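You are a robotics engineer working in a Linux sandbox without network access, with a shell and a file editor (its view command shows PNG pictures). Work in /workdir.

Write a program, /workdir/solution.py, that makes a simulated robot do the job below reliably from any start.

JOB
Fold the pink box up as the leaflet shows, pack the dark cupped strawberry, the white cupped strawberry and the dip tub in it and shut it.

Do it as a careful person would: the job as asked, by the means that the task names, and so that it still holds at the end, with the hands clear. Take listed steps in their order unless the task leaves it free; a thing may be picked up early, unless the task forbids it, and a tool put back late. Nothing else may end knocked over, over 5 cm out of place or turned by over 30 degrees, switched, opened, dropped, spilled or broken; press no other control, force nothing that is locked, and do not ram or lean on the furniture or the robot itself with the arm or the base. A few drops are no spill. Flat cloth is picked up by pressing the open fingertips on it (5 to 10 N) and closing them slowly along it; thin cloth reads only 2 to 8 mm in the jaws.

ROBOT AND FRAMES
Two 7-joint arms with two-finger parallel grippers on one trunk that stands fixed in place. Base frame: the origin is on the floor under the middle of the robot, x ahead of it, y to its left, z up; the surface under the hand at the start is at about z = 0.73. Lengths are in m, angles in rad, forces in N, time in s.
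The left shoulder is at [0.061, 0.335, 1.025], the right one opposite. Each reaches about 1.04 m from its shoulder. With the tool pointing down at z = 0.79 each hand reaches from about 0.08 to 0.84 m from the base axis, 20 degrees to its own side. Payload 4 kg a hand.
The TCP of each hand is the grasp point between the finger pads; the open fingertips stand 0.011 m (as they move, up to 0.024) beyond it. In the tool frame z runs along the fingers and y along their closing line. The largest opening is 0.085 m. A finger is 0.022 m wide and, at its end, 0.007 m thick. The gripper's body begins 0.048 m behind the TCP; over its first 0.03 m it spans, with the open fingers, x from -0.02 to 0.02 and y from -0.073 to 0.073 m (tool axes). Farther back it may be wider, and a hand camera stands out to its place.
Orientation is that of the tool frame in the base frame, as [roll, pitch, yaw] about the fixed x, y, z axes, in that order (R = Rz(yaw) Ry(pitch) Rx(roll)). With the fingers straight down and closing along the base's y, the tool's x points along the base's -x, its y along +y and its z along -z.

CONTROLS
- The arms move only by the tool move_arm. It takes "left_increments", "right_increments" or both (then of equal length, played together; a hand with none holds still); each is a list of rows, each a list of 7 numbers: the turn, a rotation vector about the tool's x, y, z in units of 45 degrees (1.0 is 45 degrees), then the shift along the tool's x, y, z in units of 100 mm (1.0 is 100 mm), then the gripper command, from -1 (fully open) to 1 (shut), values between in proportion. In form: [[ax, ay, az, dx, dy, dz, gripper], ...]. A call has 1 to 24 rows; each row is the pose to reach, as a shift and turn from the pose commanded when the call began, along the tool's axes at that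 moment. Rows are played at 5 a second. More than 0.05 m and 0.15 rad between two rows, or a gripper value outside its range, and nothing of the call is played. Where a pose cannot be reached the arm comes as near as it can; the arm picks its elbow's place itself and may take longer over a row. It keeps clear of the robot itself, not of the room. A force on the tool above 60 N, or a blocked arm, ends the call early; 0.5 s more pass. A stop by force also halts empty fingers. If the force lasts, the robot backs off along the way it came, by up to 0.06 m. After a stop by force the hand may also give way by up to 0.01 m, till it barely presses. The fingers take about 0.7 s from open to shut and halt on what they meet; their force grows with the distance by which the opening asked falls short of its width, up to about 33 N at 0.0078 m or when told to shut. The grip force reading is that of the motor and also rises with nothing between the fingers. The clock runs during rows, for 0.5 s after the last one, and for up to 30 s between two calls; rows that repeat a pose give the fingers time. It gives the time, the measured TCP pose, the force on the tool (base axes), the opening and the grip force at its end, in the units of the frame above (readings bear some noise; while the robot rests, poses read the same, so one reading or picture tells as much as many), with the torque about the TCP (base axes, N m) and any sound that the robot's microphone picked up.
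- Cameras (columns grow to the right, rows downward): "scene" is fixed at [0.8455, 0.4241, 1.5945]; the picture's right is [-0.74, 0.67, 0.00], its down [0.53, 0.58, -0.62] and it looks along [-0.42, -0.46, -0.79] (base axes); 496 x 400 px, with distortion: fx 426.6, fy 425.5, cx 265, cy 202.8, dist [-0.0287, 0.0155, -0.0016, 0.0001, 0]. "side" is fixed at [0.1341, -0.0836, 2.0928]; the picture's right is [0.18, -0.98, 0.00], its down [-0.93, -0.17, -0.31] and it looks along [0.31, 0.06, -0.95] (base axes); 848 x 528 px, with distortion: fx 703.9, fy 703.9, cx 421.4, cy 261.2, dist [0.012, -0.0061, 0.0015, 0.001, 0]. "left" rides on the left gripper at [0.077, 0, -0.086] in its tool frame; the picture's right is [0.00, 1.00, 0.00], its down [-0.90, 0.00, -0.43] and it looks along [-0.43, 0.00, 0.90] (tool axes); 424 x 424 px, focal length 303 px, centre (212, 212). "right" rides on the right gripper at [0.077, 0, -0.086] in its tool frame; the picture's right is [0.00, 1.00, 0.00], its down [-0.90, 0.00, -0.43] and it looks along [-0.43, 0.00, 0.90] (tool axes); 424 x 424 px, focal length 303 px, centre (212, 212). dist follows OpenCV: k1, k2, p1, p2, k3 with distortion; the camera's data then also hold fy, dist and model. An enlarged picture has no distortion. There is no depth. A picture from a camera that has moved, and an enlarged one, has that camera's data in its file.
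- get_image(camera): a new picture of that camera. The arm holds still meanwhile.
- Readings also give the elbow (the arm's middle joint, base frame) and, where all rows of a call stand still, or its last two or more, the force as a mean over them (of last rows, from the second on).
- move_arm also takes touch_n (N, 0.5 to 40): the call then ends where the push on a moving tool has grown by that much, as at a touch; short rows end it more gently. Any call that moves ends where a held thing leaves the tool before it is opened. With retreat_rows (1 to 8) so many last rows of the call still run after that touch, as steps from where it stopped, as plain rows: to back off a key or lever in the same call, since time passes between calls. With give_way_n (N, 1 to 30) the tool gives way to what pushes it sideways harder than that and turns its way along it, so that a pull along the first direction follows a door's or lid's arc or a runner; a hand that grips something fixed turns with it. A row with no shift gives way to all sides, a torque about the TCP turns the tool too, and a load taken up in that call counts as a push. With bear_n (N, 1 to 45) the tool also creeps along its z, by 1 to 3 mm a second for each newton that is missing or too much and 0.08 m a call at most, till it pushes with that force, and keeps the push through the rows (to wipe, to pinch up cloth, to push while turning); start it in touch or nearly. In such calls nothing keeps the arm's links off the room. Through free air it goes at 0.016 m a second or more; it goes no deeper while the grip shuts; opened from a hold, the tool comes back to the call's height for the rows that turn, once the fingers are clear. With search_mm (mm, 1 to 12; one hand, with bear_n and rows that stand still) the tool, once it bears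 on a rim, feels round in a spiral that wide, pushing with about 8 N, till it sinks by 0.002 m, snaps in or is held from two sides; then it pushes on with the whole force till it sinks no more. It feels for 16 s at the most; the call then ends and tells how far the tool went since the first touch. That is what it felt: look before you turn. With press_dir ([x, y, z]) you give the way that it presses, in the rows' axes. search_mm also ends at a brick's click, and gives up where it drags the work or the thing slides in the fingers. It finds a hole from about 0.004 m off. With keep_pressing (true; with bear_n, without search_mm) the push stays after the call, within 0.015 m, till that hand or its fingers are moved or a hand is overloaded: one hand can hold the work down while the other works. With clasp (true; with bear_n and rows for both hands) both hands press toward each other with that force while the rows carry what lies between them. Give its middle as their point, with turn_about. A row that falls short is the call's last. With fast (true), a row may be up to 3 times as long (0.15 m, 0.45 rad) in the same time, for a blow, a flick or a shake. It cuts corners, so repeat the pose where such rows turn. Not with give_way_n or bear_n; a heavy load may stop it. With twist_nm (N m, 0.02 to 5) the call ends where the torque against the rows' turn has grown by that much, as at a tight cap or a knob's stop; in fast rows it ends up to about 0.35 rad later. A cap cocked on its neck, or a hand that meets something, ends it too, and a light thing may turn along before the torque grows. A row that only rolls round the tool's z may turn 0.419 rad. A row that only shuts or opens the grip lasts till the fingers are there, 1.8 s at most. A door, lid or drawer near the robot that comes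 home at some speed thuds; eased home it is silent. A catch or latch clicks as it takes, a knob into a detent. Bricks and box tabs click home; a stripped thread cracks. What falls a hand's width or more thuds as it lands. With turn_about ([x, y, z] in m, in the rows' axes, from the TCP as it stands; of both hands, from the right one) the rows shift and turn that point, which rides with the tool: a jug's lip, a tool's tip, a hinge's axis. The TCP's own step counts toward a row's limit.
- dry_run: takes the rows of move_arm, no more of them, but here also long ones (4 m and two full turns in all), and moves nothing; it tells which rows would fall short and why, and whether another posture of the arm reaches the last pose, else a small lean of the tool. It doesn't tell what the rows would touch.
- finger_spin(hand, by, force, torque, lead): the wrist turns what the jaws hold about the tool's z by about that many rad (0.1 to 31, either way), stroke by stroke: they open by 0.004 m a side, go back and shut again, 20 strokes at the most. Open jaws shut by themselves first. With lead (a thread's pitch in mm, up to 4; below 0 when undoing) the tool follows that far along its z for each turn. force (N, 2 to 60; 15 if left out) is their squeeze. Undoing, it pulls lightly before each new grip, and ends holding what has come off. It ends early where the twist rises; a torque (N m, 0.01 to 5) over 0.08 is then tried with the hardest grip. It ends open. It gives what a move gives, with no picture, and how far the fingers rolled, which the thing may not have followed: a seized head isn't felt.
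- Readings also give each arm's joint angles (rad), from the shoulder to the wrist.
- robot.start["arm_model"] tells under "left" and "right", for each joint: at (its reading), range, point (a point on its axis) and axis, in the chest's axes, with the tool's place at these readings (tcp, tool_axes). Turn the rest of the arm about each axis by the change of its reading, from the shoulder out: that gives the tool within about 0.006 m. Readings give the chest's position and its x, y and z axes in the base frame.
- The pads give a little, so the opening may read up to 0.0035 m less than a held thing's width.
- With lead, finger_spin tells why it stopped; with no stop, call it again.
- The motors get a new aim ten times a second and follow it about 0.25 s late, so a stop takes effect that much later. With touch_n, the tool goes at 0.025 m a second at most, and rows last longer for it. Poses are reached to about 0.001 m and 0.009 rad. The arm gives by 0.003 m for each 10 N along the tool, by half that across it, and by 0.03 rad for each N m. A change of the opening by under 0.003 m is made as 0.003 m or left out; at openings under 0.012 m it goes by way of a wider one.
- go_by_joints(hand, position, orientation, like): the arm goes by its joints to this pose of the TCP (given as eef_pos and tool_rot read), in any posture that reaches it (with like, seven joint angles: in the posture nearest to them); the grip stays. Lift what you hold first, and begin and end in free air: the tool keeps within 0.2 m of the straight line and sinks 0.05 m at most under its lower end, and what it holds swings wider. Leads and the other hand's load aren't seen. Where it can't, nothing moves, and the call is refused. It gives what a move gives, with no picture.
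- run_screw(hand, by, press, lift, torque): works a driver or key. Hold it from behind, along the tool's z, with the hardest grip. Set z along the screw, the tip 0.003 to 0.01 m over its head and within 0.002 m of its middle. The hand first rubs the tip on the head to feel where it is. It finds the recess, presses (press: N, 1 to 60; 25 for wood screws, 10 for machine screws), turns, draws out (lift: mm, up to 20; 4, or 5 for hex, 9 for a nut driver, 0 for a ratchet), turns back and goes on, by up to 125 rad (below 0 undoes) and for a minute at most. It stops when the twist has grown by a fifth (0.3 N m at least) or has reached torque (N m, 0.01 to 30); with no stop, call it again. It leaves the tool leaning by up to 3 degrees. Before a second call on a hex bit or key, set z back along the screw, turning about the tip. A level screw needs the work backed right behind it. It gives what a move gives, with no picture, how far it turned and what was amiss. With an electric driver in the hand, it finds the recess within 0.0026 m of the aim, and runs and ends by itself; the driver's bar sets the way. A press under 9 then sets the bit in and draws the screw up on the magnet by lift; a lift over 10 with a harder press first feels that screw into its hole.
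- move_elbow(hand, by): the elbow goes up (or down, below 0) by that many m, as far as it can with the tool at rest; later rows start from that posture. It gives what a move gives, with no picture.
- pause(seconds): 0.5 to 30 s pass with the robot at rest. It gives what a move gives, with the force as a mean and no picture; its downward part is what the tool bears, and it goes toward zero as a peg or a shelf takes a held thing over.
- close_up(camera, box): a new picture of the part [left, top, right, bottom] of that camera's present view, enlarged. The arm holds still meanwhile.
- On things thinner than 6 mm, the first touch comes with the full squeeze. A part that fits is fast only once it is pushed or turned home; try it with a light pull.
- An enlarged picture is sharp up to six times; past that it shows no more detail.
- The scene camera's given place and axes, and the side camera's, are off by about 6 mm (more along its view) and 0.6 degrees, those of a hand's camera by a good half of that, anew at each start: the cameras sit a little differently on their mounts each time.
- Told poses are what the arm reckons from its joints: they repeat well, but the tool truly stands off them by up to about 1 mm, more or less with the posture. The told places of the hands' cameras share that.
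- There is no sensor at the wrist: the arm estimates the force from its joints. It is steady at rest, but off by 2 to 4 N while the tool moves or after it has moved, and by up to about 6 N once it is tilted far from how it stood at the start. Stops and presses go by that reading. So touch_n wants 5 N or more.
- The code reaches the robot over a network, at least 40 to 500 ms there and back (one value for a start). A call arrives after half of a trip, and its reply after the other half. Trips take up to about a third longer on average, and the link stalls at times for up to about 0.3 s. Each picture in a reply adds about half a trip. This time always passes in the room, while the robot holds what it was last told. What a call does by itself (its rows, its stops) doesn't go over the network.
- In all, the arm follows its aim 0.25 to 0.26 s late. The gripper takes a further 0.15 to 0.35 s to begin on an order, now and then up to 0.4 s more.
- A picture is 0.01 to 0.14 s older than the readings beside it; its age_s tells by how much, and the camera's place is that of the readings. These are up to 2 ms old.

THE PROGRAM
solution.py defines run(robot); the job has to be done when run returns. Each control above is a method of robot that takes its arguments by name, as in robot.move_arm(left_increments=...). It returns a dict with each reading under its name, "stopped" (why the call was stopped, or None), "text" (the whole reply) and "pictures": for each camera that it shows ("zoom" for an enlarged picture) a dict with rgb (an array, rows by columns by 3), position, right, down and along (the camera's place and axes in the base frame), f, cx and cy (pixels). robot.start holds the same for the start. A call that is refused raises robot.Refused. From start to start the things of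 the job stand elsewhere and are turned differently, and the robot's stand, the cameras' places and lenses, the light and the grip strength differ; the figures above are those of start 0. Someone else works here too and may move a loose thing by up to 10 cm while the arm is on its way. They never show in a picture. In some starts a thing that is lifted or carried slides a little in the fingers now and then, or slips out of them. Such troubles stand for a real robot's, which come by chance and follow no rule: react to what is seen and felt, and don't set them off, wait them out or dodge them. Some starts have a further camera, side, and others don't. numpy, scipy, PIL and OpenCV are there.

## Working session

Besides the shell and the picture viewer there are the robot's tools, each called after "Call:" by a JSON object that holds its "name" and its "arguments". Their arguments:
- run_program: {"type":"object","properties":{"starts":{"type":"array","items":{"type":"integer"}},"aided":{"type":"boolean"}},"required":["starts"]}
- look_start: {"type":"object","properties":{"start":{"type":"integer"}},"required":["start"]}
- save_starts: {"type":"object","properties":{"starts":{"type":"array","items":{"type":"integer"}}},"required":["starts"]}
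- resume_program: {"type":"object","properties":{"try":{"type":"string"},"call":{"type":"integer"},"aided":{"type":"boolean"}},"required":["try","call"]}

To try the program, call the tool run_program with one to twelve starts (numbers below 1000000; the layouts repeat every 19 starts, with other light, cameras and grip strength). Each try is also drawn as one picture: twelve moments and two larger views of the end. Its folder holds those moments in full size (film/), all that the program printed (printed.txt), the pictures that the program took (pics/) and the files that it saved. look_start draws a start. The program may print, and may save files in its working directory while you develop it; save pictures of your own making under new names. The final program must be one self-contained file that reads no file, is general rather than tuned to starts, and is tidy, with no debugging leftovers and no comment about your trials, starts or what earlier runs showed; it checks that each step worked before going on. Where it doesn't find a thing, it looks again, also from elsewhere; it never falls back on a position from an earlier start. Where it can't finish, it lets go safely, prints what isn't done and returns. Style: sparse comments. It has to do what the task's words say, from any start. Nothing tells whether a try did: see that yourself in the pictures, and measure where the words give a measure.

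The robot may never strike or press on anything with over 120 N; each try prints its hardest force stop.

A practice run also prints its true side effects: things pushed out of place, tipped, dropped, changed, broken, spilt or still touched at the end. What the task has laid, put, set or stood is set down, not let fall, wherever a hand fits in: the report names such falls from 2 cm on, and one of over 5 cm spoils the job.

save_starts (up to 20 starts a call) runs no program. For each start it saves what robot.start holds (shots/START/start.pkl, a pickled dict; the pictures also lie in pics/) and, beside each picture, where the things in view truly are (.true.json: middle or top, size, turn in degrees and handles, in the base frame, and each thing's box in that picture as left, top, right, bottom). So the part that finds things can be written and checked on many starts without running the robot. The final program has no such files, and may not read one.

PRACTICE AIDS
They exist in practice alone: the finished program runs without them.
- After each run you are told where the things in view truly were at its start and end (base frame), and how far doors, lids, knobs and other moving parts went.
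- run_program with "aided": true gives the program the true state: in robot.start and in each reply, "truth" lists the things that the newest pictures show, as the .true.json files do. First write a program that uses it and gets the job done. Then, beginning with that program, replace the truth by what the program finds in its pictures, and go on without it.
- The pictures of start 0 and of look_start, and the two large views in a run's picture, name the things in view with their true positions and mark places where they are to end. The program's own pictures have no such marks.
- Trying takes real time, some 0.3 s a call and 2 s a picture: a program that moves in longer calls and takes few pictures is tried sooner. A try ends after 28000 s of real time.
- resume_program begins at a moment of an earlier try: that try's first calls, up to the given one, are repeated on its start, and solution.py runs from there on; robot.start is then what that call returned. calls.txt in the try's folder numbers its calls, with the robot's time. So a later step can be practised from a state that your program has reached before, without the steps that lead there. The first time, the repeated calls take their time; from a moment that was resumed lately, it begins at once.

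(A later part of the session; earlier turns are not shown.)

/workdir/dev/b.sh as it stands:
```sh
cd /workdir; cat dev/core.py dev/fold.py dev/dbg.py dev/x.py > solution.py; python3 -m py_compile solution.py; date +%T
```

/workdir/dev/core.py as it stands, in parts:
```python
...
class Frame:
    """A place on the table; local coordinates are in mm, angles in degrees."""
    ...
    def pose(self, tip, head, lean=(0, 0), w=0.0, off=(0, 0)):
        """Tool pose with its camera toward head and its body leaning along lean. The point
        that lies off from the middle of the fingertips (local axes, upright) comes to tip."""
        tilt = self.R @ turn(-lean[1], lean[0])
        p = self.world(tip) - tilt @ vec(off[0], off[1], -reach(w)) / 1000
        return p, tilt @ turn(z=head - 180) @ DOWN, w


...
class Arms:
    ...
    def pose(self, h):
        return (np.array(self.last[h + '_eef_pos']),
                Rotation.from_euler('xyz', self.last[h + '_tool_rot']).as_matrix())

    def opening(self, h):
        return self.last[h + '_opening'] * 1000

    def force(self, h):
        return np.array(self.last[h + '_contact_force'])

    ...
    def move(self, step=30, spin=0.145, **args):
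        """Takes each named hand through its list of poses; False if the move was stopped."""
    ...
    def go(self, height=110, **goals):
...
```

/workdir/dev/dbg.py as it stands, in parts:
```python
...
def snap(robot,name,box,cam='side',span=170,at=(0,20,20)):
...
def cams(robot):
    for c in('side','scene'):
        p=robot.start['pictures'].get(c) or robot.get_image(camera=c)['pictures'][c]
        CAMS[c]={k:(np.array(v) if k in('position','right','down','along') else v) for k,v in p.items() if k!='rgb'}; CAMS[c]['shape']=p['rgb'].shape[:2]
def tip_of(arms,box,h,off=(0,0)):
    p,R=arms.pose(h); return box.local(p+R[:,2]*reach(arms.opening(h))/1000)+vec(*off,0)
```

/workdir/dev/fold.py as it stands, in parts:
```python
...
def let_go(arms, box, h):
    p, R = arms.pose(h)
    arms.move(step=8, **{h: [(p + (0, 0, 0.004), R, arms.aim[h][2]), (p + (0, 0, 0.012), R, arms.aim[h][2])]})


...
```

Call:
{"name": "resume_program", "arguments": {"try": "030_start0", "call": 85, "aided": true}}

```text
start 0: the program ran to its end; ended at 207 s after 21 calls; force stops 0; side effects: berry box is still touched; picture: runs/031_start0/film.png
truly, at the start (base frame, m): pink box middle [0.491, 0.044, 0.731], turned 12.0 degrees; dark cupped strawberry middle [0.613, -0.218, 0.752], turned 55.0 degrees; pink box inside top [0.491, 0.045, 0.733], turned 12.0 degrees; white cupped strawberry middle [0.573, -0.275, 0.752], turned 55.0 degrees; dip tub middle [0.533, -0.333, 0.749], turned -35.0 degrees; pink box back wall middle [0.47, 0.143, 0.731], turned to -0.0 degrees (shut 90.0, open 0.0); pink box left back ear middle [0.357, 0.118, 0.731], turned to 0.0 degrees (shut 90.0, open 0.0); pink box left side middle [0.377, 0.02, 0.731], turned to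 -0.0 degrees (shut 90.0, open 0.0); pink box lid middle [0.45, 0.237, 0.731], turned to 0.0 degrees (shut 90.0, open 0.0); pink box right back ear middle [0.584, 0.166, 0.731], turned to 0.0 degrees (shut 90.0, open 0.0); pink box left lid wing middle [0.346, 0.218, 0.731], turned to 0.0 degrees (shut 90.0, open 0.0); pink box right side middle [0.605, 0.068, 0.731], turned to 0.0 degrees (shut 90.0, open 0.0); pink box front wall middle [0.512, -0.055, 0.731], turned to -0.0 degrees (shut 90.0, open 0.0); order tray middle [0.573, -0.276, 0.735], turned -35.0 degrees; pink box left front ear middle [0.399, -0.08, 0.731], turned to -0.0 degrees (shut 90.0, open 0.0); pink box right lid wing middle [0.553, 0.262, 0.731], turned to 0.0 degrees (shut 90.0, open 0.0)
truly, at the end (base frame, m): pink box middle [0.49, 0.043, 0.731], turned 11.0 degrees; dark cupped strawberry middle [0.613, -0.218, 0.752], turned 55.0 degrees; pink box inside top [0.489, 0.045, 0.733], turned 11.0 degrees; white cupped strawberry middle [0.573, -0.275, 0.752], turned 55.0 degrees; dip tub middle [0.533, -0.333, 0.749], turned -35.0 degrees; pink box inner wall middle [0.507, -0.042, 0.791], turned to 35.3 degrees (shut 90.0, open 0.0); pink box back wall middle [0.47, 0.142, 0.731], turned to 0.4 degrees (shut 90.0, open 0.0); pink box right back ear middle [0.537, 0.127, 0.755], turned to 90.0 degrees (shut 90.0, open 0.0); pink box left back ear middle [0.412, 0.103, 0.756], turned to 88.8 degrees (shut 90.0, open 0.0); pink box wall top middle [0.51, -0.061, 0.773], turned to 54.4 degrees (shut 90.0, open 0.0); pink box front wall middle [0.508, -0.047, 0.751], turned to 51.1 degrees (shut 90.0, open 0.0); pink box right side middle [0.579, 0.061, 0.756], turned to 91.5 degrees (shut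 90.0, open 0.0); pink box left side middle [0.4, 0.025, 0.756], turned to 89.6 degrees (shut 90.0, open 0.0); pink box right front ear middle [0.564, -0.017, 0.755], turned to 89.5 degrees (shut 90.0, open 0.0); pink box left front ear middle [0.443, -0.041, 0.756], turned to 89.1 degrees (shut 90.0, open 0.0); pink box lid middle [0.451, 0.236, 0.732], turned to -0.4 degrees (shut 90.0, open 0.0)
truly, parts that move: pink box back wall turns from 90 (shut) to 0 (open) degrees: -0 at the start, -0 to 0.4 on the way, 0.4 at the end; pink box left back ear turns from 90 (shut) to 0 (open) degrees: 0 at the start, 0 to 88.8 on the way, 88.8 at the end; pink box left side turns from 90 (shut) to 0 (open) degrees: -0 at the start, -0 to 90.2 on the way, 89.6 at the end; pink box lid turns from 90 (shut) to 0 (open) degrees: 0 at the start, -0.4 to 0 on the way, -0.4 at the end; pink box right back ear turns from 90 (shut) to 0 (open) degrees: 0 at the start, 0 to 90 on the way, 90 at the end; pink box left lid wing turns from 90 (shut) to 0 (open) degrees: 0 at the start, 0 to 0 on the way, 0 at the end; pink box right side turns from 90 (shut) to 0 (open) degrees: 0 at the start, 0 to 91.9 on the way, 91.5 at the end; pink box front wall turns from 90 (shut) to 0 (open) degrees: -0 at the start, -0 to 90.6 on the way, 51.1 at the end
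c fw=46 lbe=89 lfe=91 ls=90 rbe=90 rfe=90 rs=92 box [-1.7 -0.7] -0.6 [0]
g0 fw=91 iw=13 lbe=89 lfe=91 ls=90 rbe=90 rfe=91 rs=92 wt=66 box [0. 0.] 0.0 [0]
[-0.1 -1.8  4. ] [  1.7 -41.   59.8] 0.0 24.4
g1 fw=90 iw=11 lbe=89 lfe=91 ls=90 rbe=90 rfe=90 rs=92 wt=70 box [0. 0.] 0.0 [0]
[-0.5  2.   4. ] [  1.2 -62.   59.2] 48.3 1.2
g2 fw=87 iw=22 lbe=89 lfe=90 ls=90 rbe=90 rfe=90 rs=92 wt=96 box [0. 0.] 0.0 [0]
[0.6 1.6 3.6] [  1.3 -64.   35.7] 44.8 0.7
g3 fw=88 iw=39 lbe=89 lfe=90 ls=90 rbe=90 rfe=90 rs=92 wt=98 box [0. 0.] 0.0 [0]
[-1.  -1.1  6.8] [  1.8 -65.5  29.6] 28.2 6.0
g4 fw=89 iw=52 lbe=89 lfe=90 ls=90 rbe=90 rfe=90 rs=92 wt=97 box [0. 0.] 0.0 [0]
[ 3.6  0.5 -0.4] [  1.6 -69.   29.7] 21.1 7.9
g5 fw=89 iw=66 lbe=89 lfe=90 ls=90 rbe=90 rfe=90 rs=92 wt=94 box [0. 0.] 0.0 [0]
[ 2.2  4.4 -4.7] [  1.5 -71.1  29.9] 16.3 30.1
g6 fw=89 iw=67 lbe=89 lfe=90 ls=90 rbe=90 rfe=90 rs=92 wt=94 box [0. 0.] 0.0 [0]
[ 2.4  4.4 -1.4] [  1.6 -71.1  29.9] 16.3 30.2
g7 fw=51 iw=35 lbe=89 lfe=89 ls=90 rbe=90 rfe=90 rs=92 wt=54 box [0. 0.] 0.0 [0]
[ 0.9  1.5 -1.1] [  0.5 -73.8  91.7] 30.1 0.0
```

```bash
cd /workdir
cat > dev/x.py <<'E'

def run(robot):
    cams(robot)
    arms=Arms(robot); box=snap(robot,'c',Frame(0.4912,0.044,12),'scene'); h='right'; head=360
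    def at(v, z, w=44.0):
        return box.pose((0, v, z), head, w=w, off=(0, w / 2))
    def show(n):
        snap(arms.robot, n, box, 'scene')
        print(box.R.T @ arms.force(h), tip_of(arms, box, h,(0,arms.opening(h)/2)), round(arms.opening(h), 1), arms.last[h + '_gripper_force'])
    arms.aim[h]=at(-43,32)
    for i,w in enumerate(([(-45,24),(-51,18),(-58,16)],[(-62,17),(-66,22)],[(-70,26)],[(-74,30)],[(-78,33)],[(-82,36)])):
        arms.move(step=3,right=[at(*q) for q in w]); show('g%d'%i)
E
sh dev/b.sh; grep -n close_up runs/031_start0/calls.txt | tail -9| tr '\n' ';'
```

```text
00:59:41
88:88 185.0 s close_up;91:91 192.7 s close_up;93:93 195.3 s close_up;95:95 197.5 s close_up;97:97 199.1 s close_up;99:99 200.6 s close_up;101:101 202.2 s close_up;103:103 203.3 s close_up;106:106 206.4 s close_up;
```

Call:
{"name": "resume_program", "arguments": {"try": "031_start0", "call": 95, "aided": true}}

```text
start 0: the program ran to its end; ended at 207 s after 15 calls; force stops 0; side effects: berry box is still touched; berry box inner is still touched; picture: runs/032_start0/film.png
truly, at the start (base frame, m): pink box middle [0.491, 0.044, 0.731], turned 12.0 degrees; dark cupped strawberry middle [0.613, -0.218, 0.752], turned 55.0 degrees; pink box inside top [0.491, 0.045, 0.733], turned 12.0 degrees; white cupped strawberry middle [0.573, -0.275, 0.752], turned 55.0 degrees; dip tub middle [0.533, -0.333, 0.749], turned -35.0 degrees; pink box back wall middle [0.47, 0.143, 0.731], turned to -0.0 degrees (shut 90.0, open 0.0); pink box left back ear middle [0.357, 0.118, 0.731], turned to 0.0 degrees (shut 90.0, open 0.0); pink box left side middle [0.377, 0.02, 0.731], turned to -0.0 degrees (shut 90.0, open 0.0); pink box lid middle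 [0.45, 0.237, 0.731], turned to 0.0 degrees (shut 90.0, open 0.0); pink box right back ear middle [0.584, 0.166, 0.731], turned to 0.0 degrees (shut 90.0, open 0.0); pink box left lid wing middle [0.346, 0.218, 0.731], turned to 0.0 degrees (shut 90.0, open 0.0); pink box right side middle [0.605, 0.068, 0.731], turned to 0.0 degrees (shut 90.0, open 0.0); pink box front wall middle [0.512, -0.055, 0.731], turned to -0.0 degrees (shut 90.0, open 0.0); order tray middle [0.573, -0.276, 0.735], turned -35.0 degrees; pink box left front ear middle [0.399, -0.08, 0.731], turned to -0.0 degrees (shut 90.0, open 0.0); pink box right lid wing middle [0.553, 0.262, 0.731], turned to 0.0 degrees (shut 90.0, open 0.0)
truly, at the end (base frame, m): pink box middle [0.49, 0.042, 0.731], turned 11.0 degrees; dark cupped strawberry middle [0.613, -0.218, 0.752], turned 55.0 degrees; pink box inside top [0.489, 0.044, 0.733], turned 11.0 degrees; white cupped strawberry middle [0.573, -0.275, 0.752], turned 55.0 degrees; dip tub middle [0.533, -0.333, 0.749], turned -35.0 degrees; pink box wall top middle [0.504, -0.03, 0.78], turned to 96.4 degrees (shut 90.0, open 0.0); pink box front wall middle [0.505, -0.033, 0.756], turned to 88.7 degrees (shut 90.0, open 0.0); pink box inner wall middle [0.502, -0.018, 0.757], turned to 62.8 degrees (shut 90.0, open 0.0); pink box back wall middle [0.47, 0.142, 0.731], turned to 0.3 degrees (shut 90.0, open 0.0); pink box right back ear middle [0.537, 0.127, 0.755], turned to 90.0 degrees (shut 90.0, open 0.0); pink box right front ear middle [0.565, -0.017, 0.755], turned to 89.6 degrees (shut 90.0, open 0.0); pink box left back ear middle [0.413, 0.102, 0.756], turned to 88.8 degrees (shut 90.0, open 0.0); pink box right side middle [0.579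, 0.06, 0.756], turned to 91.5 degrees (shut 90.0, open 0.0); pink box left side middle [0.4, 0.024, 0.756], turned to 90.1 degrees (shut 90.0, open 0.0); pink box lid middle [0.451, 0.236, 0.732], turned to -0.3 degrees (shut 90.0, open 0.0); pink box right lid wing middle [0.554, 0.26, 0.732], turned to -0.0 degrees (shut 90.0, open 0.0)
truly, parts that move: pink box back wall turns from 90 (shut) to 0 (open) degrees: -0 at the start, -0 to 0.3 on the way, 0.3 at the end; pink box left back ear turns from 90 (shut) to 0 (open) degrees: 0 at the start, 0 to 88.8 on the way, 88.8 at the end; pink box left side turns from 90 (shut) to 0 (open) degrees: -0 at the start, -0 to 90.1 on the way, 90.1 at the end; pink box lid turns from 90 (shut) to 0 (open) degrees: 0 at the start, -0.3 to 0 on the way, -0.3 at the end; pink box right back ear turns from 90 (shut) to 0 (open) degrees: 0 at the start, 0 to 90 on the way, 90 at the end; pink box left lid wing turns from 90 (shut) to 0 (open) degrees: 0 at the start, 0 to 0 on the way, 0 at the end; pink box right side turns from 90 (shut) to 0 (open) degrees: 0 at the start, 0 to 91.9 on the way, 91.5 at the end; pink box front wall turns from 90 (shut) to 0 (open) degrees: -0 at the start, -0 to 90.6 on the way, 88.7 at the end
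c fw=87 iw=22 lbe=89 lfe=90 ls=90 rbe=90 rfe=90 rs=92 wt=96 box [-1.7 -0.7] -0.6 [0]
g0 fw=88 iw=52 lbe=89 lfe=90 ls=90 rbe=90 rfe=90 rs=92 wt=98 box [0. 0.] 0.0 [0]
[1.2 5.7 1.1] [  1.2 -52.9  19.6] 45.1 2.3
g1 fw=89 iw=60 lbe=89 lfe=90 ls=90 rbe=90 rfe=90 rs=92 wt=97 box [ 0.1 -0. ] -0.1 [0]
[ 0.6  6.9 -1.6] [ -0.  -59.3  23.1] 45.4 2.6
g2 fw=89 iw=62 lbe=89 lfe=90 ls=90 rbe=90 rfe=90 rs=92 wt=97 box [ 0.1 -0. ] -0.1 [0]
[ 0.   9.7 -1.9] [ -0.5 -62.   26.8] 45.4 3.6
g3 fw=89 iw=63 lbe=89 lfe=90 ls=90 rbe=90 rfe=90 rs=92 wt=96 box [ 0.1 -0. ] -0.1 [0]
[-0.4 13.2 -4.3] [ -0.8 -63.2  30. ] 46.4 5.7
g4 fw=89 iw=63 lbe=89 lfe=90 ls=90 rbe=90 rfe=90 rs=92 wt=96 box [ 0.1 -0. ] -0.1 [0]
[ 1.8 15.4 -3.5] [ -0.8 -64.9  33. ] 46.4 6.2
g5 fw=89 iw=63 lbe=89 lfe=90 ls=90 rbe=90 rfe=90 rs=92 wt=96 box [ 0.1 -0.4] 0.0 [0]
[ 0.5 18.3 -3.6] [ -1.  -66.7  36.9] 46.7 7.5
```

```bash
cd /workdir && sed -i 's/for i,w in enumerate((.*/for i,w in enumerate(([(-45,24),(-50,15),(-55,9)],[(-62,11)],[(-68,13)],[(-74,15)],[(-80,17)],[(-86,18)])):/' dev/x.py && sh dev/b.sh
```

```text
01:01:40
```

Call:
{"name": "resume_program", "arguments": {"try": "031_start0", "call": 95, "aided": true}}

```text
start 0: the program ran to its end; ended at 208 s after 15 calls; force stops 0; side effects: berry box is still touched; berry box inner is still touched; picture: runs/033_start0/film.png
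truly, at the start (base frame, m): pink box middle [0.491, 0.044, 0.731], turned 12.0 degrees; dark cupped strawberry middle [0.613, -0.218, 0.752], turned 55.0 degrees; pink box inside top [0.491, 0.045, 0.733], turned 12.0 degrees; white cupped strawberry middle [0.573, -0.275, 0.752], turned 55.0 degrees; dip tub middle [0.533, -0.333, 0.749], turned -35.0 degrees; pink box back wall middle [0.47, 0.143, 0.731], turned to -0.0 degrees (shut 90.0, open 0.0); pink box left back ear middle [0.357, 0.118, 0.731], turned to 0.0 degrees (shut 90.0, open 0.0); pink box left side middle [0.377, 0.02, 0.731], turned to -0.0 degrees (shut 90.0, open 0.0); pink box lid middle [0.45, 0.237, 0.731], turned to 0.0 degrees (shut 90.0, open 0.0); pink box right back ear middle [0.584, 0.166, 0.731], turned to 0.0 degrees (shut 90.0, open 0.0); pink box left lid wing middle [0.346, 0.218, 0.731], turned to 0.0 degrees (shut 90.0, open 0.0); pink box right side middle [0.605, 0.068, 0.731], turned to 0.0 degrees (shut 90.0, open 0.0); pink box front wall middle [0.512, -0.055, 0.731], turned to -0.0 degrees (shut 90.0, open 0.0); order tray middle [0.573, -0.276, 0.735], turned -35.0 degrees; pink box left front ear middle [0.399, -0.08, 0.731], turned to -0.0 degrees (shut 90.0, open 0.0); pink box right lid wing middle [0.553, 0.262, 0.731], turned to 0.0 degrees (shut 90.0, open 0.0)
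truly, at the end (base frame, m): pink box middle [0.49, 0.039, 0.731], turned 11.0 degrees; dark cupped strawberry middle [0.613, -0.218, 0.752], turned 55.0 degrees; pink box inside top [0.49, 0.041, 0.733], turned 11.0 degrees; white cupped strawberry middle [0.573, -0.275, 0.752], turned 55.0 degrees; dip tub middle [0.533, -0.333, 0.749], turned -35.0 degrees; pink box wall top middle [0.505, -0.034, 0.78], turned to 93.4 degrees (shut 90.0, open 0.0); pink box front wall middle [0.506, -0.037, 0.756], turned to 88.7 degrees (shut 90.0, open 0.0); pink box inner wall middle [0.503, -0.022, 0.758], turned to 67.0 degrees (shut 90.0, open 0.0); pink box back wall middle [0.47, 0.138, 0.732], turned to 0.5 degrees (shut 90.0, open 0.0); pink box right front ear middle [0.565, -0.021, 0.755], turned to 89.6 degrees (shut 90.0, open 0.0); pink box right back ear middle [0.538, 0.123, 0.755], turned to 90.0 degrees (shut 90.0, open 0.0); pink box left back ear middle [0.413, 0.099, 0.756], turned to 88.8 degrees (shut 90.0, open 0.0); pink box right side middle [0.58, 0.057, 0.756], turned to 91.5 degrees (shut 90.0, open 0.0); pink box left side middle [0.401, 0.021, 0.756], turned to 90.1 degrees (shut 90.0, open 0.0); pink box lid middle [0.451, 0.232, 0.732], turned to -0.5 degrees (shut 90.0, open 0.0); pink box right lid wing middle [0.554, 0.256, 0.732], turned to -0.0 degrees (shut 90.0, open 0.0)
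truly, parts that move: pink box back wall turns from 90 (shut) to 0 (open) degrees: -0 at the start, -0 to 0.5 on the way, 0.5 at the end; pink box left back ear turns from 90 (shut) to 0 (open) degrees: 0 at the start, 0 to 88.8 on the way, 88.8 at the end; pink box left side turns from 90 (shut) to 0 (open) degrees: -0 at the start, -0 to 90.2 on the way, 90.1 at the end; pink box lid turns from 90 (shut) to 0 (open) degrees: 0 at the start, -0.5 to 0 on the way, -0.5 at the end; pink box right back ear turns from 90 (shut) to 0 (open) degrees: 0 at the start, 0 to 90 on the way, 90 at the end; pink box left lid wing turns from 90 (shut) to 0 (open) degrees: 0 at the start, 0 to 0 on the way, 0 at the end; pink box right side turns from 90 (shut) to 0 (open) degrees: 0 at the start, 0 to 91.5 on the way, 91.5 at the end; pink box front wall turns from 90 (shut) to 0 (open) degrees: -0 at the start, -0 to 88.8 on the way, 88.7 at the end
c fw=87 iw=22 lbe=89 ls=90 rbe=90 rs=92 wt=96 box [-1.7 -0.7] -0.6 [0]
g0 fw=89 iw=56 lbe=89 ls=90 rbe=90 rs=92 wt=98 box [0. 0.] 0.0 [0]
[-1.3  3.   4.9] [  1.4 -52.   13.7] 45.1 1.5
g1 fw=89 iw=61 lbe=89 ls=90 rbe=90 rs=92 wt=98 box [ 0.1 -0. ] -0.1 [0]
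[ 2.5  8.8 -0.6] [  0.9 -56.1  13. ] 45.4 2.6
g2 fw=89 iw=62 lbe=89 ls=90 rbe=90 rs=92 wt=97 box [ 0.1 -0. ] -0.1 [0]
[ 2.4 14.3 -2.2] [  0.2 -56.8  14.2] 46.4 5.8
g3 fw=89 iw=63 lbe=89 ls=90 rbe=90 rs=92 wt=96 box [ 0.1 -0. ] -0.1 [0]
[ 1.6 18.5 -4.2] [ -0.2 -58.   16.6] 46.7 7.6
g4 fw=89 iw=64 lbe=89 ls=90 rbe=90 rs=92 wt=96 box [-0.1 -2. ] -0.1 [0]
[ 0.9 22.2 -4.1] [ -0.3 -60.7  18.7] 47.7 9.0
g5 fw=89 iw=67 lbe=89 ls=90 rbe=90 rs=92 wt=94 box [-0.1 -4.1] 0.1 [0]
[ 1.1 24.  -3.3] [ -0.3 -64.   20.2] 48.0 10.9
```

```bash
cd /workdir && cat > dev/x.py <<'E'

def run(robot):
    cams(robot)
    arms=Arms(robot); box=snap(robot,'c',Frame(0.4912,0.044,12),'scene'); h='right'; head=360
    def at(v, z, w=44.0):
        return box.pose((0, v, z), head, w=w, off=(0, w / 2))
    def A(w, z=4.5, lean=0, v=-78):
        return box.pose((0, v, z), head, (0,lean), w=w, off=(0, -w / 2))
    def show(n):
        snap(arms.robot, n, box, 'scene')
        print(box.R.T @ arms.force(h), tip_of(arms, box, h,(0,arms.opening(h)/2)), round(arms.opening(h), 1), arms.last[h + '_gripper_force'])
    arms.aim[h]=at(-43,32)
    arms.move(step=4,right=[at(-45,24,40),at(-47,13,38),at(-48,3.5,36),at(-48,3.5,36)]); show('g0')
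    arms.move(step=1.5,right=[A(28,3.5)]); show('g1')
    arms.move(step=1.5,right=[A(18,3.5)]); show('g2')
    if arms.opening(h)>20:
        arms.move(right=[A(18,3.5,-5)]); show('g2b')
    arms.move(step=1.5,right=[A(8,3.5)]); show('g3')
    if arms.opening(h)>12:
        for l in (-5,-10): arms.move(right=[A(8,3.5,l)]); show('g3_%d'%l)
    arms.move(right=[(*arms.aim[h][:2],30)]); show('g4')
    arms.move(step=10,right=[at(-58,80,30)]); show('g5')
E
sh dev/b.sh
```

```text
01:04:04
```

Call:
{"name": "resume_program", "arguments": {"try": "031_start0", "call": 95, "aided": true}}

```text
start 0: the program ran to its end; ended at 211 s after 17 calls; force stops 0; side effects: berry box is still touched; picture: runs/034_start0/film.png
truly, at the start (base frame, m): pink box middle [0.491, 0.044, 0.731], turned 12.0 degrees; dark cupped strawberry middle [0.613, -0.218, 0.752], turned 55.0 degrees; pink box inside top [0.491, 0.045, 0.733], turned 12.0 degrees; white cupped strawberry middle [0.573, -0.275, 0.752], turned 55.0 degrees; dip tub middle [0.533, -0.333, 0.749], turned -35.0 degrees; pink box back wall middle [0.47, 0.143, 0.731], turned to -0.0 degrees (shut 90.0, open 0.0); pink box left back ear middle [0.357, 0.118, 0.731], turned to 0.0 degrees (shut 90.0, open 0.0); pink box left side middle [0.377, 0.02, 0.731], turned to -0.0 degrees (shut 90.0, open 0.0); pink box lid middle [0.45, 0.237, 0.731], turned to 0.0 degrees (shut 90.0, open 0.0); pink box right back ear middle [0.584, 0.166, 0.731], turned to 0.0 degrees (shut 90.0, open 0.0); pink box left lid wing middle [0.346, 0.218, 0.731], turned to 0.0 degrees (shut 90.0, open 0.0); pink box right side middle [0.605, 0.068, 0.731], turned to 0.0 degrees (shut 90.0, open 0.0); pink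 box front wall middle [0.512, -0.055, 0.731], turned to -0.0 degrees (shut 90.0, open 0.0); order tray middle [0.573, -0.276, 0.735], turned -35.0 degrees; pink box left front ear middle [0.399, -0.08, 0.731], turned to -0.0 degrees (shut 90.0, open 0.0); pink box right lid wing middle [0.553, 0.262, 0.731], turned to 0.0 degrees (shut 90.0, open 0.0)
truly, at the end (base frame, m): pink box middle [0.49, 0.043, 0.731], turned 11.0 degrees; dark cupped strawberry middle [0.613, -0.218, 0.752], turned 55.0 degrees; pink box inside top [0.489, 0.045, 0.733], turned 11.0 degrees; white cupped strawberry middle [0.573, -0.275, 0.752], turned 55.0 degrees; dip tub middle [0.533, -0.333, 0.749], turned -35.0 degrees; pink box wall top middle [0.504, -0.029, 0.782], turned to 69.5 degrees (shut 90.0, open 0.0); pink box back wall middle [0.47, 0.142, 0.731], turned to 0.3 degrees (shut 90.0, open 0.0); pink box right back ear middle [0.537, 0.127, 0.755], turned to 90.0 degrees (shut 90.0, open 0.0); pink box left back ear middle [0.412, 0.103, 0.756], turned to 88.8 degrees (shut 90.0, open 0.0); pink box inner wall middle [0.503, -0.025, 0.759], turned to 108.8 degrees (shut 90.0, open 0.0); pink box front wall middle [0.505, -0.032, 0.756], turned to 89.8 degrees (shut 90.0, open 0.0); pink box right side middle [0.579, 0.061, 0.756], turned to 91.5 degrees (shut 90.0, open 0.0); pink box left side middle [0.4, 0.025, 0.756], turned to 89.8 degrees (shut 90.0, open 0.0); pink box lid middle [0.451, 0.236, 0.732], turned to -0.3 degrees (shut 90.0, open 0.0); pink box right lid wing middle [0.554, 0.26, 0.732], turned to -0.0 degrees (shut 90.0, open 0.0); pink box left lid wing middle [0.347, 0.219, 0.732], turned to -0.0 degrees (shut 90.0, open 0.0)
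truly, parts that move: pink box back wall turns from 90 (shut) to 0 (open) degrees: -0 at the start, -0 to 0.3 on the way, 0.3 at the end; pink box left back ear turns from 90 (shut) to 0 (open) degrees: 0 at the start, 0 to 88.8 on the way, 88.8 at the end; pink box left side turns from 90 (shut) to 0 (open) degrees: -0 at the start, -0 to 90.1 on the way, 89.8 at the end; pink box lid turns from 90 (shut) to 0 (open) degrees: 0 at the start, -0.3 to 0 on the way, -0.3 at the end; pink box right back ear turns from 90 (shut) to 0 (open) degrees: 0 at the start, 0 to 90 on the way, 90 at the end; pink box left lid wing turns from 90 (shut) to 0 (open) degrees: 0 at the start, 0 to 0 on the way, -0 at the end; pink box right side turns from 90 (shut) to 0 (open) degrees: 0 at the start, 0 to 91.5 on the way, 91.5 at the end; pink box front wall turns from 90 (shut) to 0 (open) degrees: -0 at the start, -0 to 89.8 on the way, 89.8 at the end
c fw=87 iw=22 lbe=89 ls=90 rbe=90 rs=92 wt=96 box [-1.7 -0.7] -0.6 [0]
g0 fw=88 iw=51 lbe=89 ls=90 rbe=90 rs=92 wt=97 box [0. 0.] 0.0 [0]
[-0.3  3.5  2.3] [  0.5 -44.8   5.5] 37.8 1.2
g1 fw=89 iw=58 lbe=89 ls=90 rbe=90 rs=92 wt=97 box [ 0.1 -0. ] -0.1 [0]
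[-1.5  0.8 -2. ] [  0.5 -49.9   4. ] 29.1 3.9
g2 fw=89 iw=81 lbe=89 ls=90 rbe=90 rs=92 wt=84 box [ 0.1 -0. ] -0.1 [0]
[-2.1  0.5 -4.7] [  0.8 -57.2   4.6] 21.8 13.0
g2b fw=89 iw=84 lbe=89 ls=90 rbe=90 rs=92 wt=82 box [ 0.1 -0. ] -0.1 [0]
[-0.6  1.4 -3.1] [  0.5 -57.8   5.7] 20.5 9.1
g3 fw=90 iw=109 lbe=89 ls=90 rbe=90 rs=92 wt=70 box [ 0.1 -0. ] -0.1 [0]
[-1.6  2.2  1.5] [  0.4 -67.8   6.7] 10.9 13.4
g4 fw=90 iw=109 lbe=89 ls=90 rbe=90 rs=92 wt=70 box [ 0.1 -0. ] -0.1 [0]
[-0.1  0.2  1.4] [  0.3 -58.4   5.7] 30.1 0.0
g5 fw=90 iw=109 lbe=89 ls=90 rbe=90 rs=92 wt=70 box [ 0.1 -0. ] -0.1 [0]
[0.2 2.1 0.3] [  0.4 -58.5  81.8] 30.1 0.0
```

```bash
cd /workdir
cat > dev/x.py <<'E'

def run(robot):
    cams(robot)
    arms=Arms(robot); box=snap(robot,'c',Frame(0.4912,0.044,12),'scene'); h='right'; head=360
    def show(n):
        snap(arms.robot, n, box, 'scene')
        print(box.R.T @ arms.force(h), tip_of(arms, box, h))
    arms.go(70,right=box.pose((0,-72,62),head))
    for z in (48,42,36,30):
        arms.move(step=4,right=[box.pose((0,-72,z),head)]); show('p%d'%z)
    arms.move(step=8,right=[box.pose((0,-72,70),head)]); show('up')
    arms.go(right=box.pose((0,-200,150),head))
    p,R=arms.pose('left'); arms.aim['left']=(p+(-0.004,0.003,-0.029),R,0)
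    let_go(arms,box,'left')
    arms.go(left=box.pose((-50,250,200),90))
    snap(robot,'z1',box,'scene',120); snap(robot,'z2',box,'side',120)
E
sh dev/b.sh; tail -2 runs/034_start0/calls.txt
```

```text
01:05:12
111 211.0 s move_arm
112 211.1 s close_up
```

Call:
{"name": "resume_program", "arguments": {"try": "034_start0", "call": 112, "aided": true}}

```text
start 0: the program ran to its end; ended at 227 s after 20 calls; force stops 0; side effects: none; picture: runs/035_start0/film.png
truly, at the start (base frame, m): pink box middle [0.491, 0.044, 0.731], turned 12.0 degrees; dark cupped strawberry middle [0.613, -0.218, 0.752], turned 55.0 degrees; pink box inside top [0.491, 0.045, 0.733], turned 12.0 degrees; white cupped strawberry middle [0.573, -0.275, 0.752], turned 55.0 degrees; dip tub middle [0.533, -0.333, 0.749], turned -35.0 degrees; pink box back wall middle [0.47, 0.143, 0.731], turned to -0.0 degrees (shut 90.0, open 0.0); pink box left back ear middle [0.357, 0.118, 0.731], turned to 0.0 degrees (shut 90.0, open 0.0); pink box left side middle [0.377, 0.02, 0.731], turned to -0.0 degrees (shut 90.0, open 0.0); pink box lid middle [0.45, 0.237, 0.731], turned to 0.0 degrees (shut 90.0, open 0.0); pink box right back ear middle [0.584, 0.166, 0.731], turned to 0.0 degrees (shut 90.0, open 0.0); pink box left lid wing middle [0.346, 0.218, 0.731], turned to 0.0 degrees (shut 90.0, open 0.0); pink box right side middle [0.605, 0.068, 0.731], turned to 0.0 degrees (shut 90.0, open 0.0); pink box front wall middle [0.512, -0.055, 0.731], turned to -0.0 degrees (shut 90.0, open 0.0); order tray middle [0.573, -0.276, 0.735], turned -35.0 degrees; pink box left front ear middle [0.399, -0.08, 0.731], turned to -0.0 degrees (shut 90.0, open 0.0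); pink box right lid wing middle [0.553, 0.262, 0.731], turned to 0.0 degrees (shut 90.0, open 0.0)
truly, at the end (base frame, m): pink box middle [0.487, 0.044, 0.731], turned 11.0 degrees; dark cupped strawberry middle [0.613, -0.218, 0.752], turned 55.0 degrees; pink box inside top [0.487, 0.046, 0.733], turned 11.0 degrees; white cupped strawberry middle [0.573, -0.275, 0.752], turned 55.0 degrees; dip tub middle [0.533, -0.333, 0.749], turned -35.0 degrees; pink box wall top middle [0.501, -0.028, 0.782], turned to 69.8 degrees (shut 90.0, open 0.0); pink box front wall middle [0.502, -0.031, 0.756], turned to 89.8 degrees (shut 90.0, open 0.0); pink box inner wall middle [0.501, -0.024, 0.759], turned to 108.2 degrees (shut 90.0, open 0.0); pink box left front ear middle [0.44, -0.04, 0.756], turned to 89.6 degrees (shut 90.0, open 0.0); order tray middle [0.573, -0.276, 0.735], turned -35.0 degrees; pink box lid flap middle [0.43, 0.327, 0.732], turned to -0.0 degrees (shut 90.0, open 0.0); pink box lid middle [0.448, 0.238, 0.732], turned to -0.0 degrees (shut 90.0, open 0.0); pink box left lid wing middle [0.344, 0.22, 0.732], turned to -0.0 degrees (shut 90.0, open 0.0); pink box right side middle [0.576, 0.062, 0.756], turned to 91.5 degrees (shut 90.0, open 0.0); pink box left side middle [0.397, 0.026, 0.756], turned to 89.8 degrees (shut 90.0, open 0.0); pink box left back ear middle [0.41, 0.104, 0.756], turned to 88.8 degrees (shut 90.0, open 0.0)
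truly, parts that move: pink box back wall turns from 90 (shut) to 0 (open) degrees: -0 at the start, -0 to 0.3 on the way, 0 at the end; pink box left back ear turns from 90 (shut) to 0 (open) degrees: 0 at the start, 0 to 88.8 on the way, 88.8 at the end; pink box left side turns from 90 (shut) to 0 (open) degrees: -0 at the start, -0 to 90.1 on the way, 89.8 at the end; pink box lid turns from 90 (shut) to 0 (open) degrees: 0 at the start, -0.3 to 0 on the way, -0 at the end; pink box right back ear turns from 90 (shut) to 0 (open) degrees: 0 at the start, 0 to 90 on the way, 89.9 at the end; pink box left lid wing turns from 90 (shut) to 0 (open) degrees: 0 at the start, 0 to 0 on the way, -0 at the end; pink box right side turns from 90 (shut) to 0 (open) degrees: 0 at the start, 0 to 91.5 on the way, 91.5 at the end; pink box front wall turns from 90 (shut) to 0 (open) degrees: -0 at the start, -0 to 89.9 on the way, 89.8 at the end
c fw=90 iw=109 lbe=89 ls=90 rbe=90 rs=92 wt=70 box [-1.6 -0.7] -0.6 [0]
p48 fw=90 iw=109 lbe=89 ls=90 rbe=90 rs=92 wt=70 box [0. 0.] 0.0 [0]
[-1.9  2.3  8.4] [ -0.  -71.2  52.9]
p42 fw=90 iw=108 lbe=89 ls=90 rbe=90 rs=92 wt=70 box [0. 0.] 0.0 [0]
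[-5.1 -0.4 19.3] [  0.  -71.1  52.7]
p36 fw=90 iw=108 lbe=89 ls=90 rbe=90 rs=92 wt=70 box [0. 0.] 0.0 [0]
[-8.2 -1.8 29.7] [  0.1 -71.1  52.6]
p30 fw=90 iw=108 lbe=89 ls=90 rbe=90 rs=92 wt=70 box [ 0.2 -0. ] 0.0 [0]
[-11.7  -3.4  39.9] [  0.1 -71.   52.5]
up fw=90 iw=108 lbe=89 ls=90 rbe=90 rs=92 wt=70 box [ 0.2 -0. ] 0.0 [0]
[ 0.8  1.1 -0.7] [ -0.1 -71.9  70.2]
trim left [ 2.5 -2.4  7.2]
z1 fw=90 iw=108 lbe=89 ls=90 rs=92 wt=70 box [-2.6  1.6] -0.0 [0]
z2 fw=90 iw=108 lbe=89 lfe=90 ls=90 rs=92 wt=70 box [-2.6  1.6] -0.0 [0]
```

```bash
cd /workdir && cat > dev/x.py <<'E'

def run(robot):
    cams(robot)
    arms=Arms(robot); box=snap(robot,'c',Frame(0.4912,0.044,12),'scene'); h='right'; head=360
    def A(w, z=4.5, lean=0, v=-78):
        return box.pose((0, v, z), head, (0,lean), w=w, off=(0, -w / 2))
    def show(n):
        snap(arms.robot, n, box, 'scene')
        print(box.R.T @ arms.force(h), tip_of(arms, box, h), arms.opening(h), arms.last[h + '_gripper_force'])
    arms.aim[h]=A(8,3.5)
    arms.move(right=[(*A(9,3.5)[:2],0)]); show('shut')
    arms.move(right=[(*A(9,3.5)[:2],8)]); show('ease')
    arms.move(right=[(*A(9,3.5)[:2],20)]); show('open')
    arms.move(step=10,right=[(*A(9,70)[:2],20)])
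    arms.go(70,right=box.pose((0,-72,62),head))
    for z in (46,38):
        arms.move(step=4,right=[box.pose((0,-72,z),head)]); show('p%d'%z)
    arms.move(step=8,right=[box.pose((0,-72,70),head)]); show('up')
    arms.go(right=box.pose((0,-200,150),head))
    p,R=arms.pose('left'); arms.aim['left']=(p+(-0.0055,0.005,-0.022),R,0)
    let_go(arms,box,'left')
    arms.go(left=box.pose((-50,250,200),90))
    snap(robot,'z1',box,'scene',120); snap(robot,'z2',box,'side',120)
E
sh dev/b.sh; tail -9 runs/034_start0/calls.txt
```

```text
01:06:48
104 203.9 s close_up
105 204.8 s move_arm
106 204.9 s close_up
107 206.5 s move_arm
108 206.5 s close_up
109 208.6 s move_arm
110 208.7 s close_up
111 211.0 s move_arm
112 211.1 s close_up
```

Call:
{"name": "resume_program", "arguments": {"try": "034_start0", "call": 108, "aided": true}}

```text
start 0: the program ran to its end; ended at 228 s after 24 calls; force stops 0; side effects: none; picture: runs/036_start0/film.png
truly, at the start (base frame, m): pink box middle [0.491, 0.044, 0.731], turned 12.0 degrees; dark cupped strawberry middle [0.613, -0.218, 0.752], turned 55.0 degrees; pink box inside top [0.491, 0.045, 0.733], turned 12.0 degrees; white cupped strawberry middle [0.573, -0.275, 0.752], turned 55.0 degrees; dip tub middle [0.533, -0.333, 0.749], turned -35.0 degrees; pink box back wall middle [0.47, 0.143, 0.731], turned to -0.0 degrees (shut 90.0, open 0.0); pink box left back ear middle [0.357, 0.118, 0.731], turned to 0.0 degrees (shut 90.0, open 0.0); pink box left side middle [0.377, 0.02, 0.731], turned to -0.0 degrees (shut 90.0, open 0.0); pink box lid middle [0.45, 0.237, 0.731], turned to 0.0 degrees (shut 90.0, open 0.0); pink box right back ear middle [0.584, 0.166, 0.731], turned to 0.0 degrees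 (shut 90.0, open 0.0); pink box left lid wing middle [0.346, 0.218, 0.731], turned to 0.0 degrees (shut 90.0, open 0.0); pink box right side middle [0.605, 0.068, 0.731], turned to 0.0 degrees (shut 90.0, open 0.0); pink box front wall middle [0.512, -0.055, 0.731], turned to -0.0 degrees (shut 90.0, open 0.0); order tray middle [0.573, -0.276, 0.735], turned -35.0 degrees; pink box left front ear middle [0.399, -0.08, 0.731], turned to -0.0 degrees (shut 90.0, open 0.0); pink box right lid wing middle [0.553, 0.262, 0.731], turned to 0.0 degrees (shut 90.0, open 0.0)
truly, at the end (base frame, m): pink box middle [0.489, 0.043, 0.731], turned 11.0 degrees; dark cupped strawberry middle [0.613, -0.218, 0.752], turned 55.0 degrees; pink box inside top [0.488, 0.044, 0.733], turned 11.0 degrees; white cupped strawberry middle [0.573, -0.275, 0.752], turned 55.0 degrees; dip tub middle [0.533, -0.333, 0.749], turned -35.0 degrees; pink box wall top middle [0.503, -0.029, 0.781], turned to 90.0 degrees (shut 90.0, open 0.0); pink box front wall middle [0.504, -0.033, 0.756], turned to 89.4 degrees (shut 90.0, open 0.0); pink box inner wall middle [0.503, -0.026, 0.756], turned to 89.2 degrees (shut 90.0, open 0.0); pink box left front ear middle [0.442, -0.042, 0.756], turned to 89.6 degrees (shut 90.0, open 0.0); order tray middle [0.573, -0.276, 0.735], turned -35.0 degrees; pink box lid flap middle [0.432, 0.326, 0.731], turned to -0.0 degrees (shut 90.0, open 0.0); pink box lid middle [0.45, 0.236, 0.732], turned to -0.0 degrees (shut 90.0, open 0.0); pink box left lid wing middle [0.346, 0.218, 0.732], turned to -0.0 degrees (shut 90.0, open 0.0); pink box left back ear middle [0.411, 0.102, 0.756], turned to 88.8 degrees (shut 90.0, open 0.0); pink box right side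 middle [0.578, 0.061, 0.756], turned to 91.5 degrees (shut 90.0, open 0.0); pink box left side middle [0.399, 0.025, 0.756], turned to 89.7 degrees (shut 90.0, open 0.0)
truly, parts that move: pink box back wall turns from 90 (shut) to 0 (open) degrees: -0 at the start, -0 to 0.3 on the way, 0 at the end; pink box left back ear turns from 90 (shut) to 0 (open) degrees: 0 at the start, 0 to 88.8 on the way, 88.8 at the end; pink box left side turns from 90 (shut) to 0 (open) degrees: -0 at the start, -0 to 90.1 on the way, 89.7 at the end; pink box lid turns from 90 (shut) to 0 (open) degrees: 0 at the start, -0.3 to 0 on the way, -0 at the end; pink box right back ear turns from 90 (shut) to 0 (open) degrees: 0 at the start, 0 to 90 on the way, 90 at the end; pink box left lid wing turns from 90 (shut) to 0 (open) degrees: 0 at the start, 0 to 0 on the way, -0 at the end; pink box right side turns from 90 (shut) to 0 (open) degrees: 0 at the start, 0 to 91.5 on the way, 91.5 at the end; pink box front wall turns from 90 (shut) to 0 (open) degrees: -0 at the start, -0 to 90.5 on the way, 89.4 at the end
c fw=90 iw=109 lbe=89 ls=90 rbe=90 rs=92 wt=70 box [-1.6 -0.7] -0.6 [0]
shut fw=90 iw=109 lbe=89 ls=90 rbe=90 rs=92 wt=71 box [0. 0.] 0.0 [0]
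[-1.2 -0.8  2.6] [  0.4 -74.    6.7] 9.299999999999999 27.3
ease fw=90 iw=102 lbe=89 ls=90 rbe=90 rs=92 wt=78 box [0. 0.] 0.0 [0]
[ 0.4 -0.7 -0.7] [  0.6 -73.9   6.3] 9.299999999999999 19.3
open fw=90 iw=101 lbe=89 ls=90 rbe=90 rs=92 wt=78 box [0. 0.] 0.0 [0]
[ 0.6  1.7 -0.6] [  1.  -73.9   4.7] 20.5 0.0
trim right [ 0.5 -0.2  1.9]
   >> 217.9 heard: click, click
p46 fw=90 iw=98 lbe=89 ls=90 rbe=90 rs=92 wt=81 box [0. 0.] 0.0 [0]
[-1.6 -0.3  9.5] [  0.5 -71.7  52.1] 0.0 22.3
p38 fw=90 iw=89 lbe=89 ls=90 rbe=90 rs=92 wt=90 box [0. 0.] 0.0 [0]
[-7.3 -0.9 21.9] [  0.6 -70.5  50.8] 0.0 23.0
up fw=89 iw=89 lbe=89 ls=90 rbe=90 rs=92 wt=90 box [0. 0.] 0.0 [0]
[ 0.   0.  -0.4] [  1. -72.  70.] 0.0 22.8
trim left [ 4.2 -4.7  0.3]
z1 fw=89 iw=89 lbe=89 ls=90 rs=92 wt=90 box [-0.8  0.1] 0.0 [0]
z2 fw=89 iw=89 lbe=89 lfe=90 ls=90 rs=92 wt=90 box [-0.8  0. ] 0.0 [0]
```

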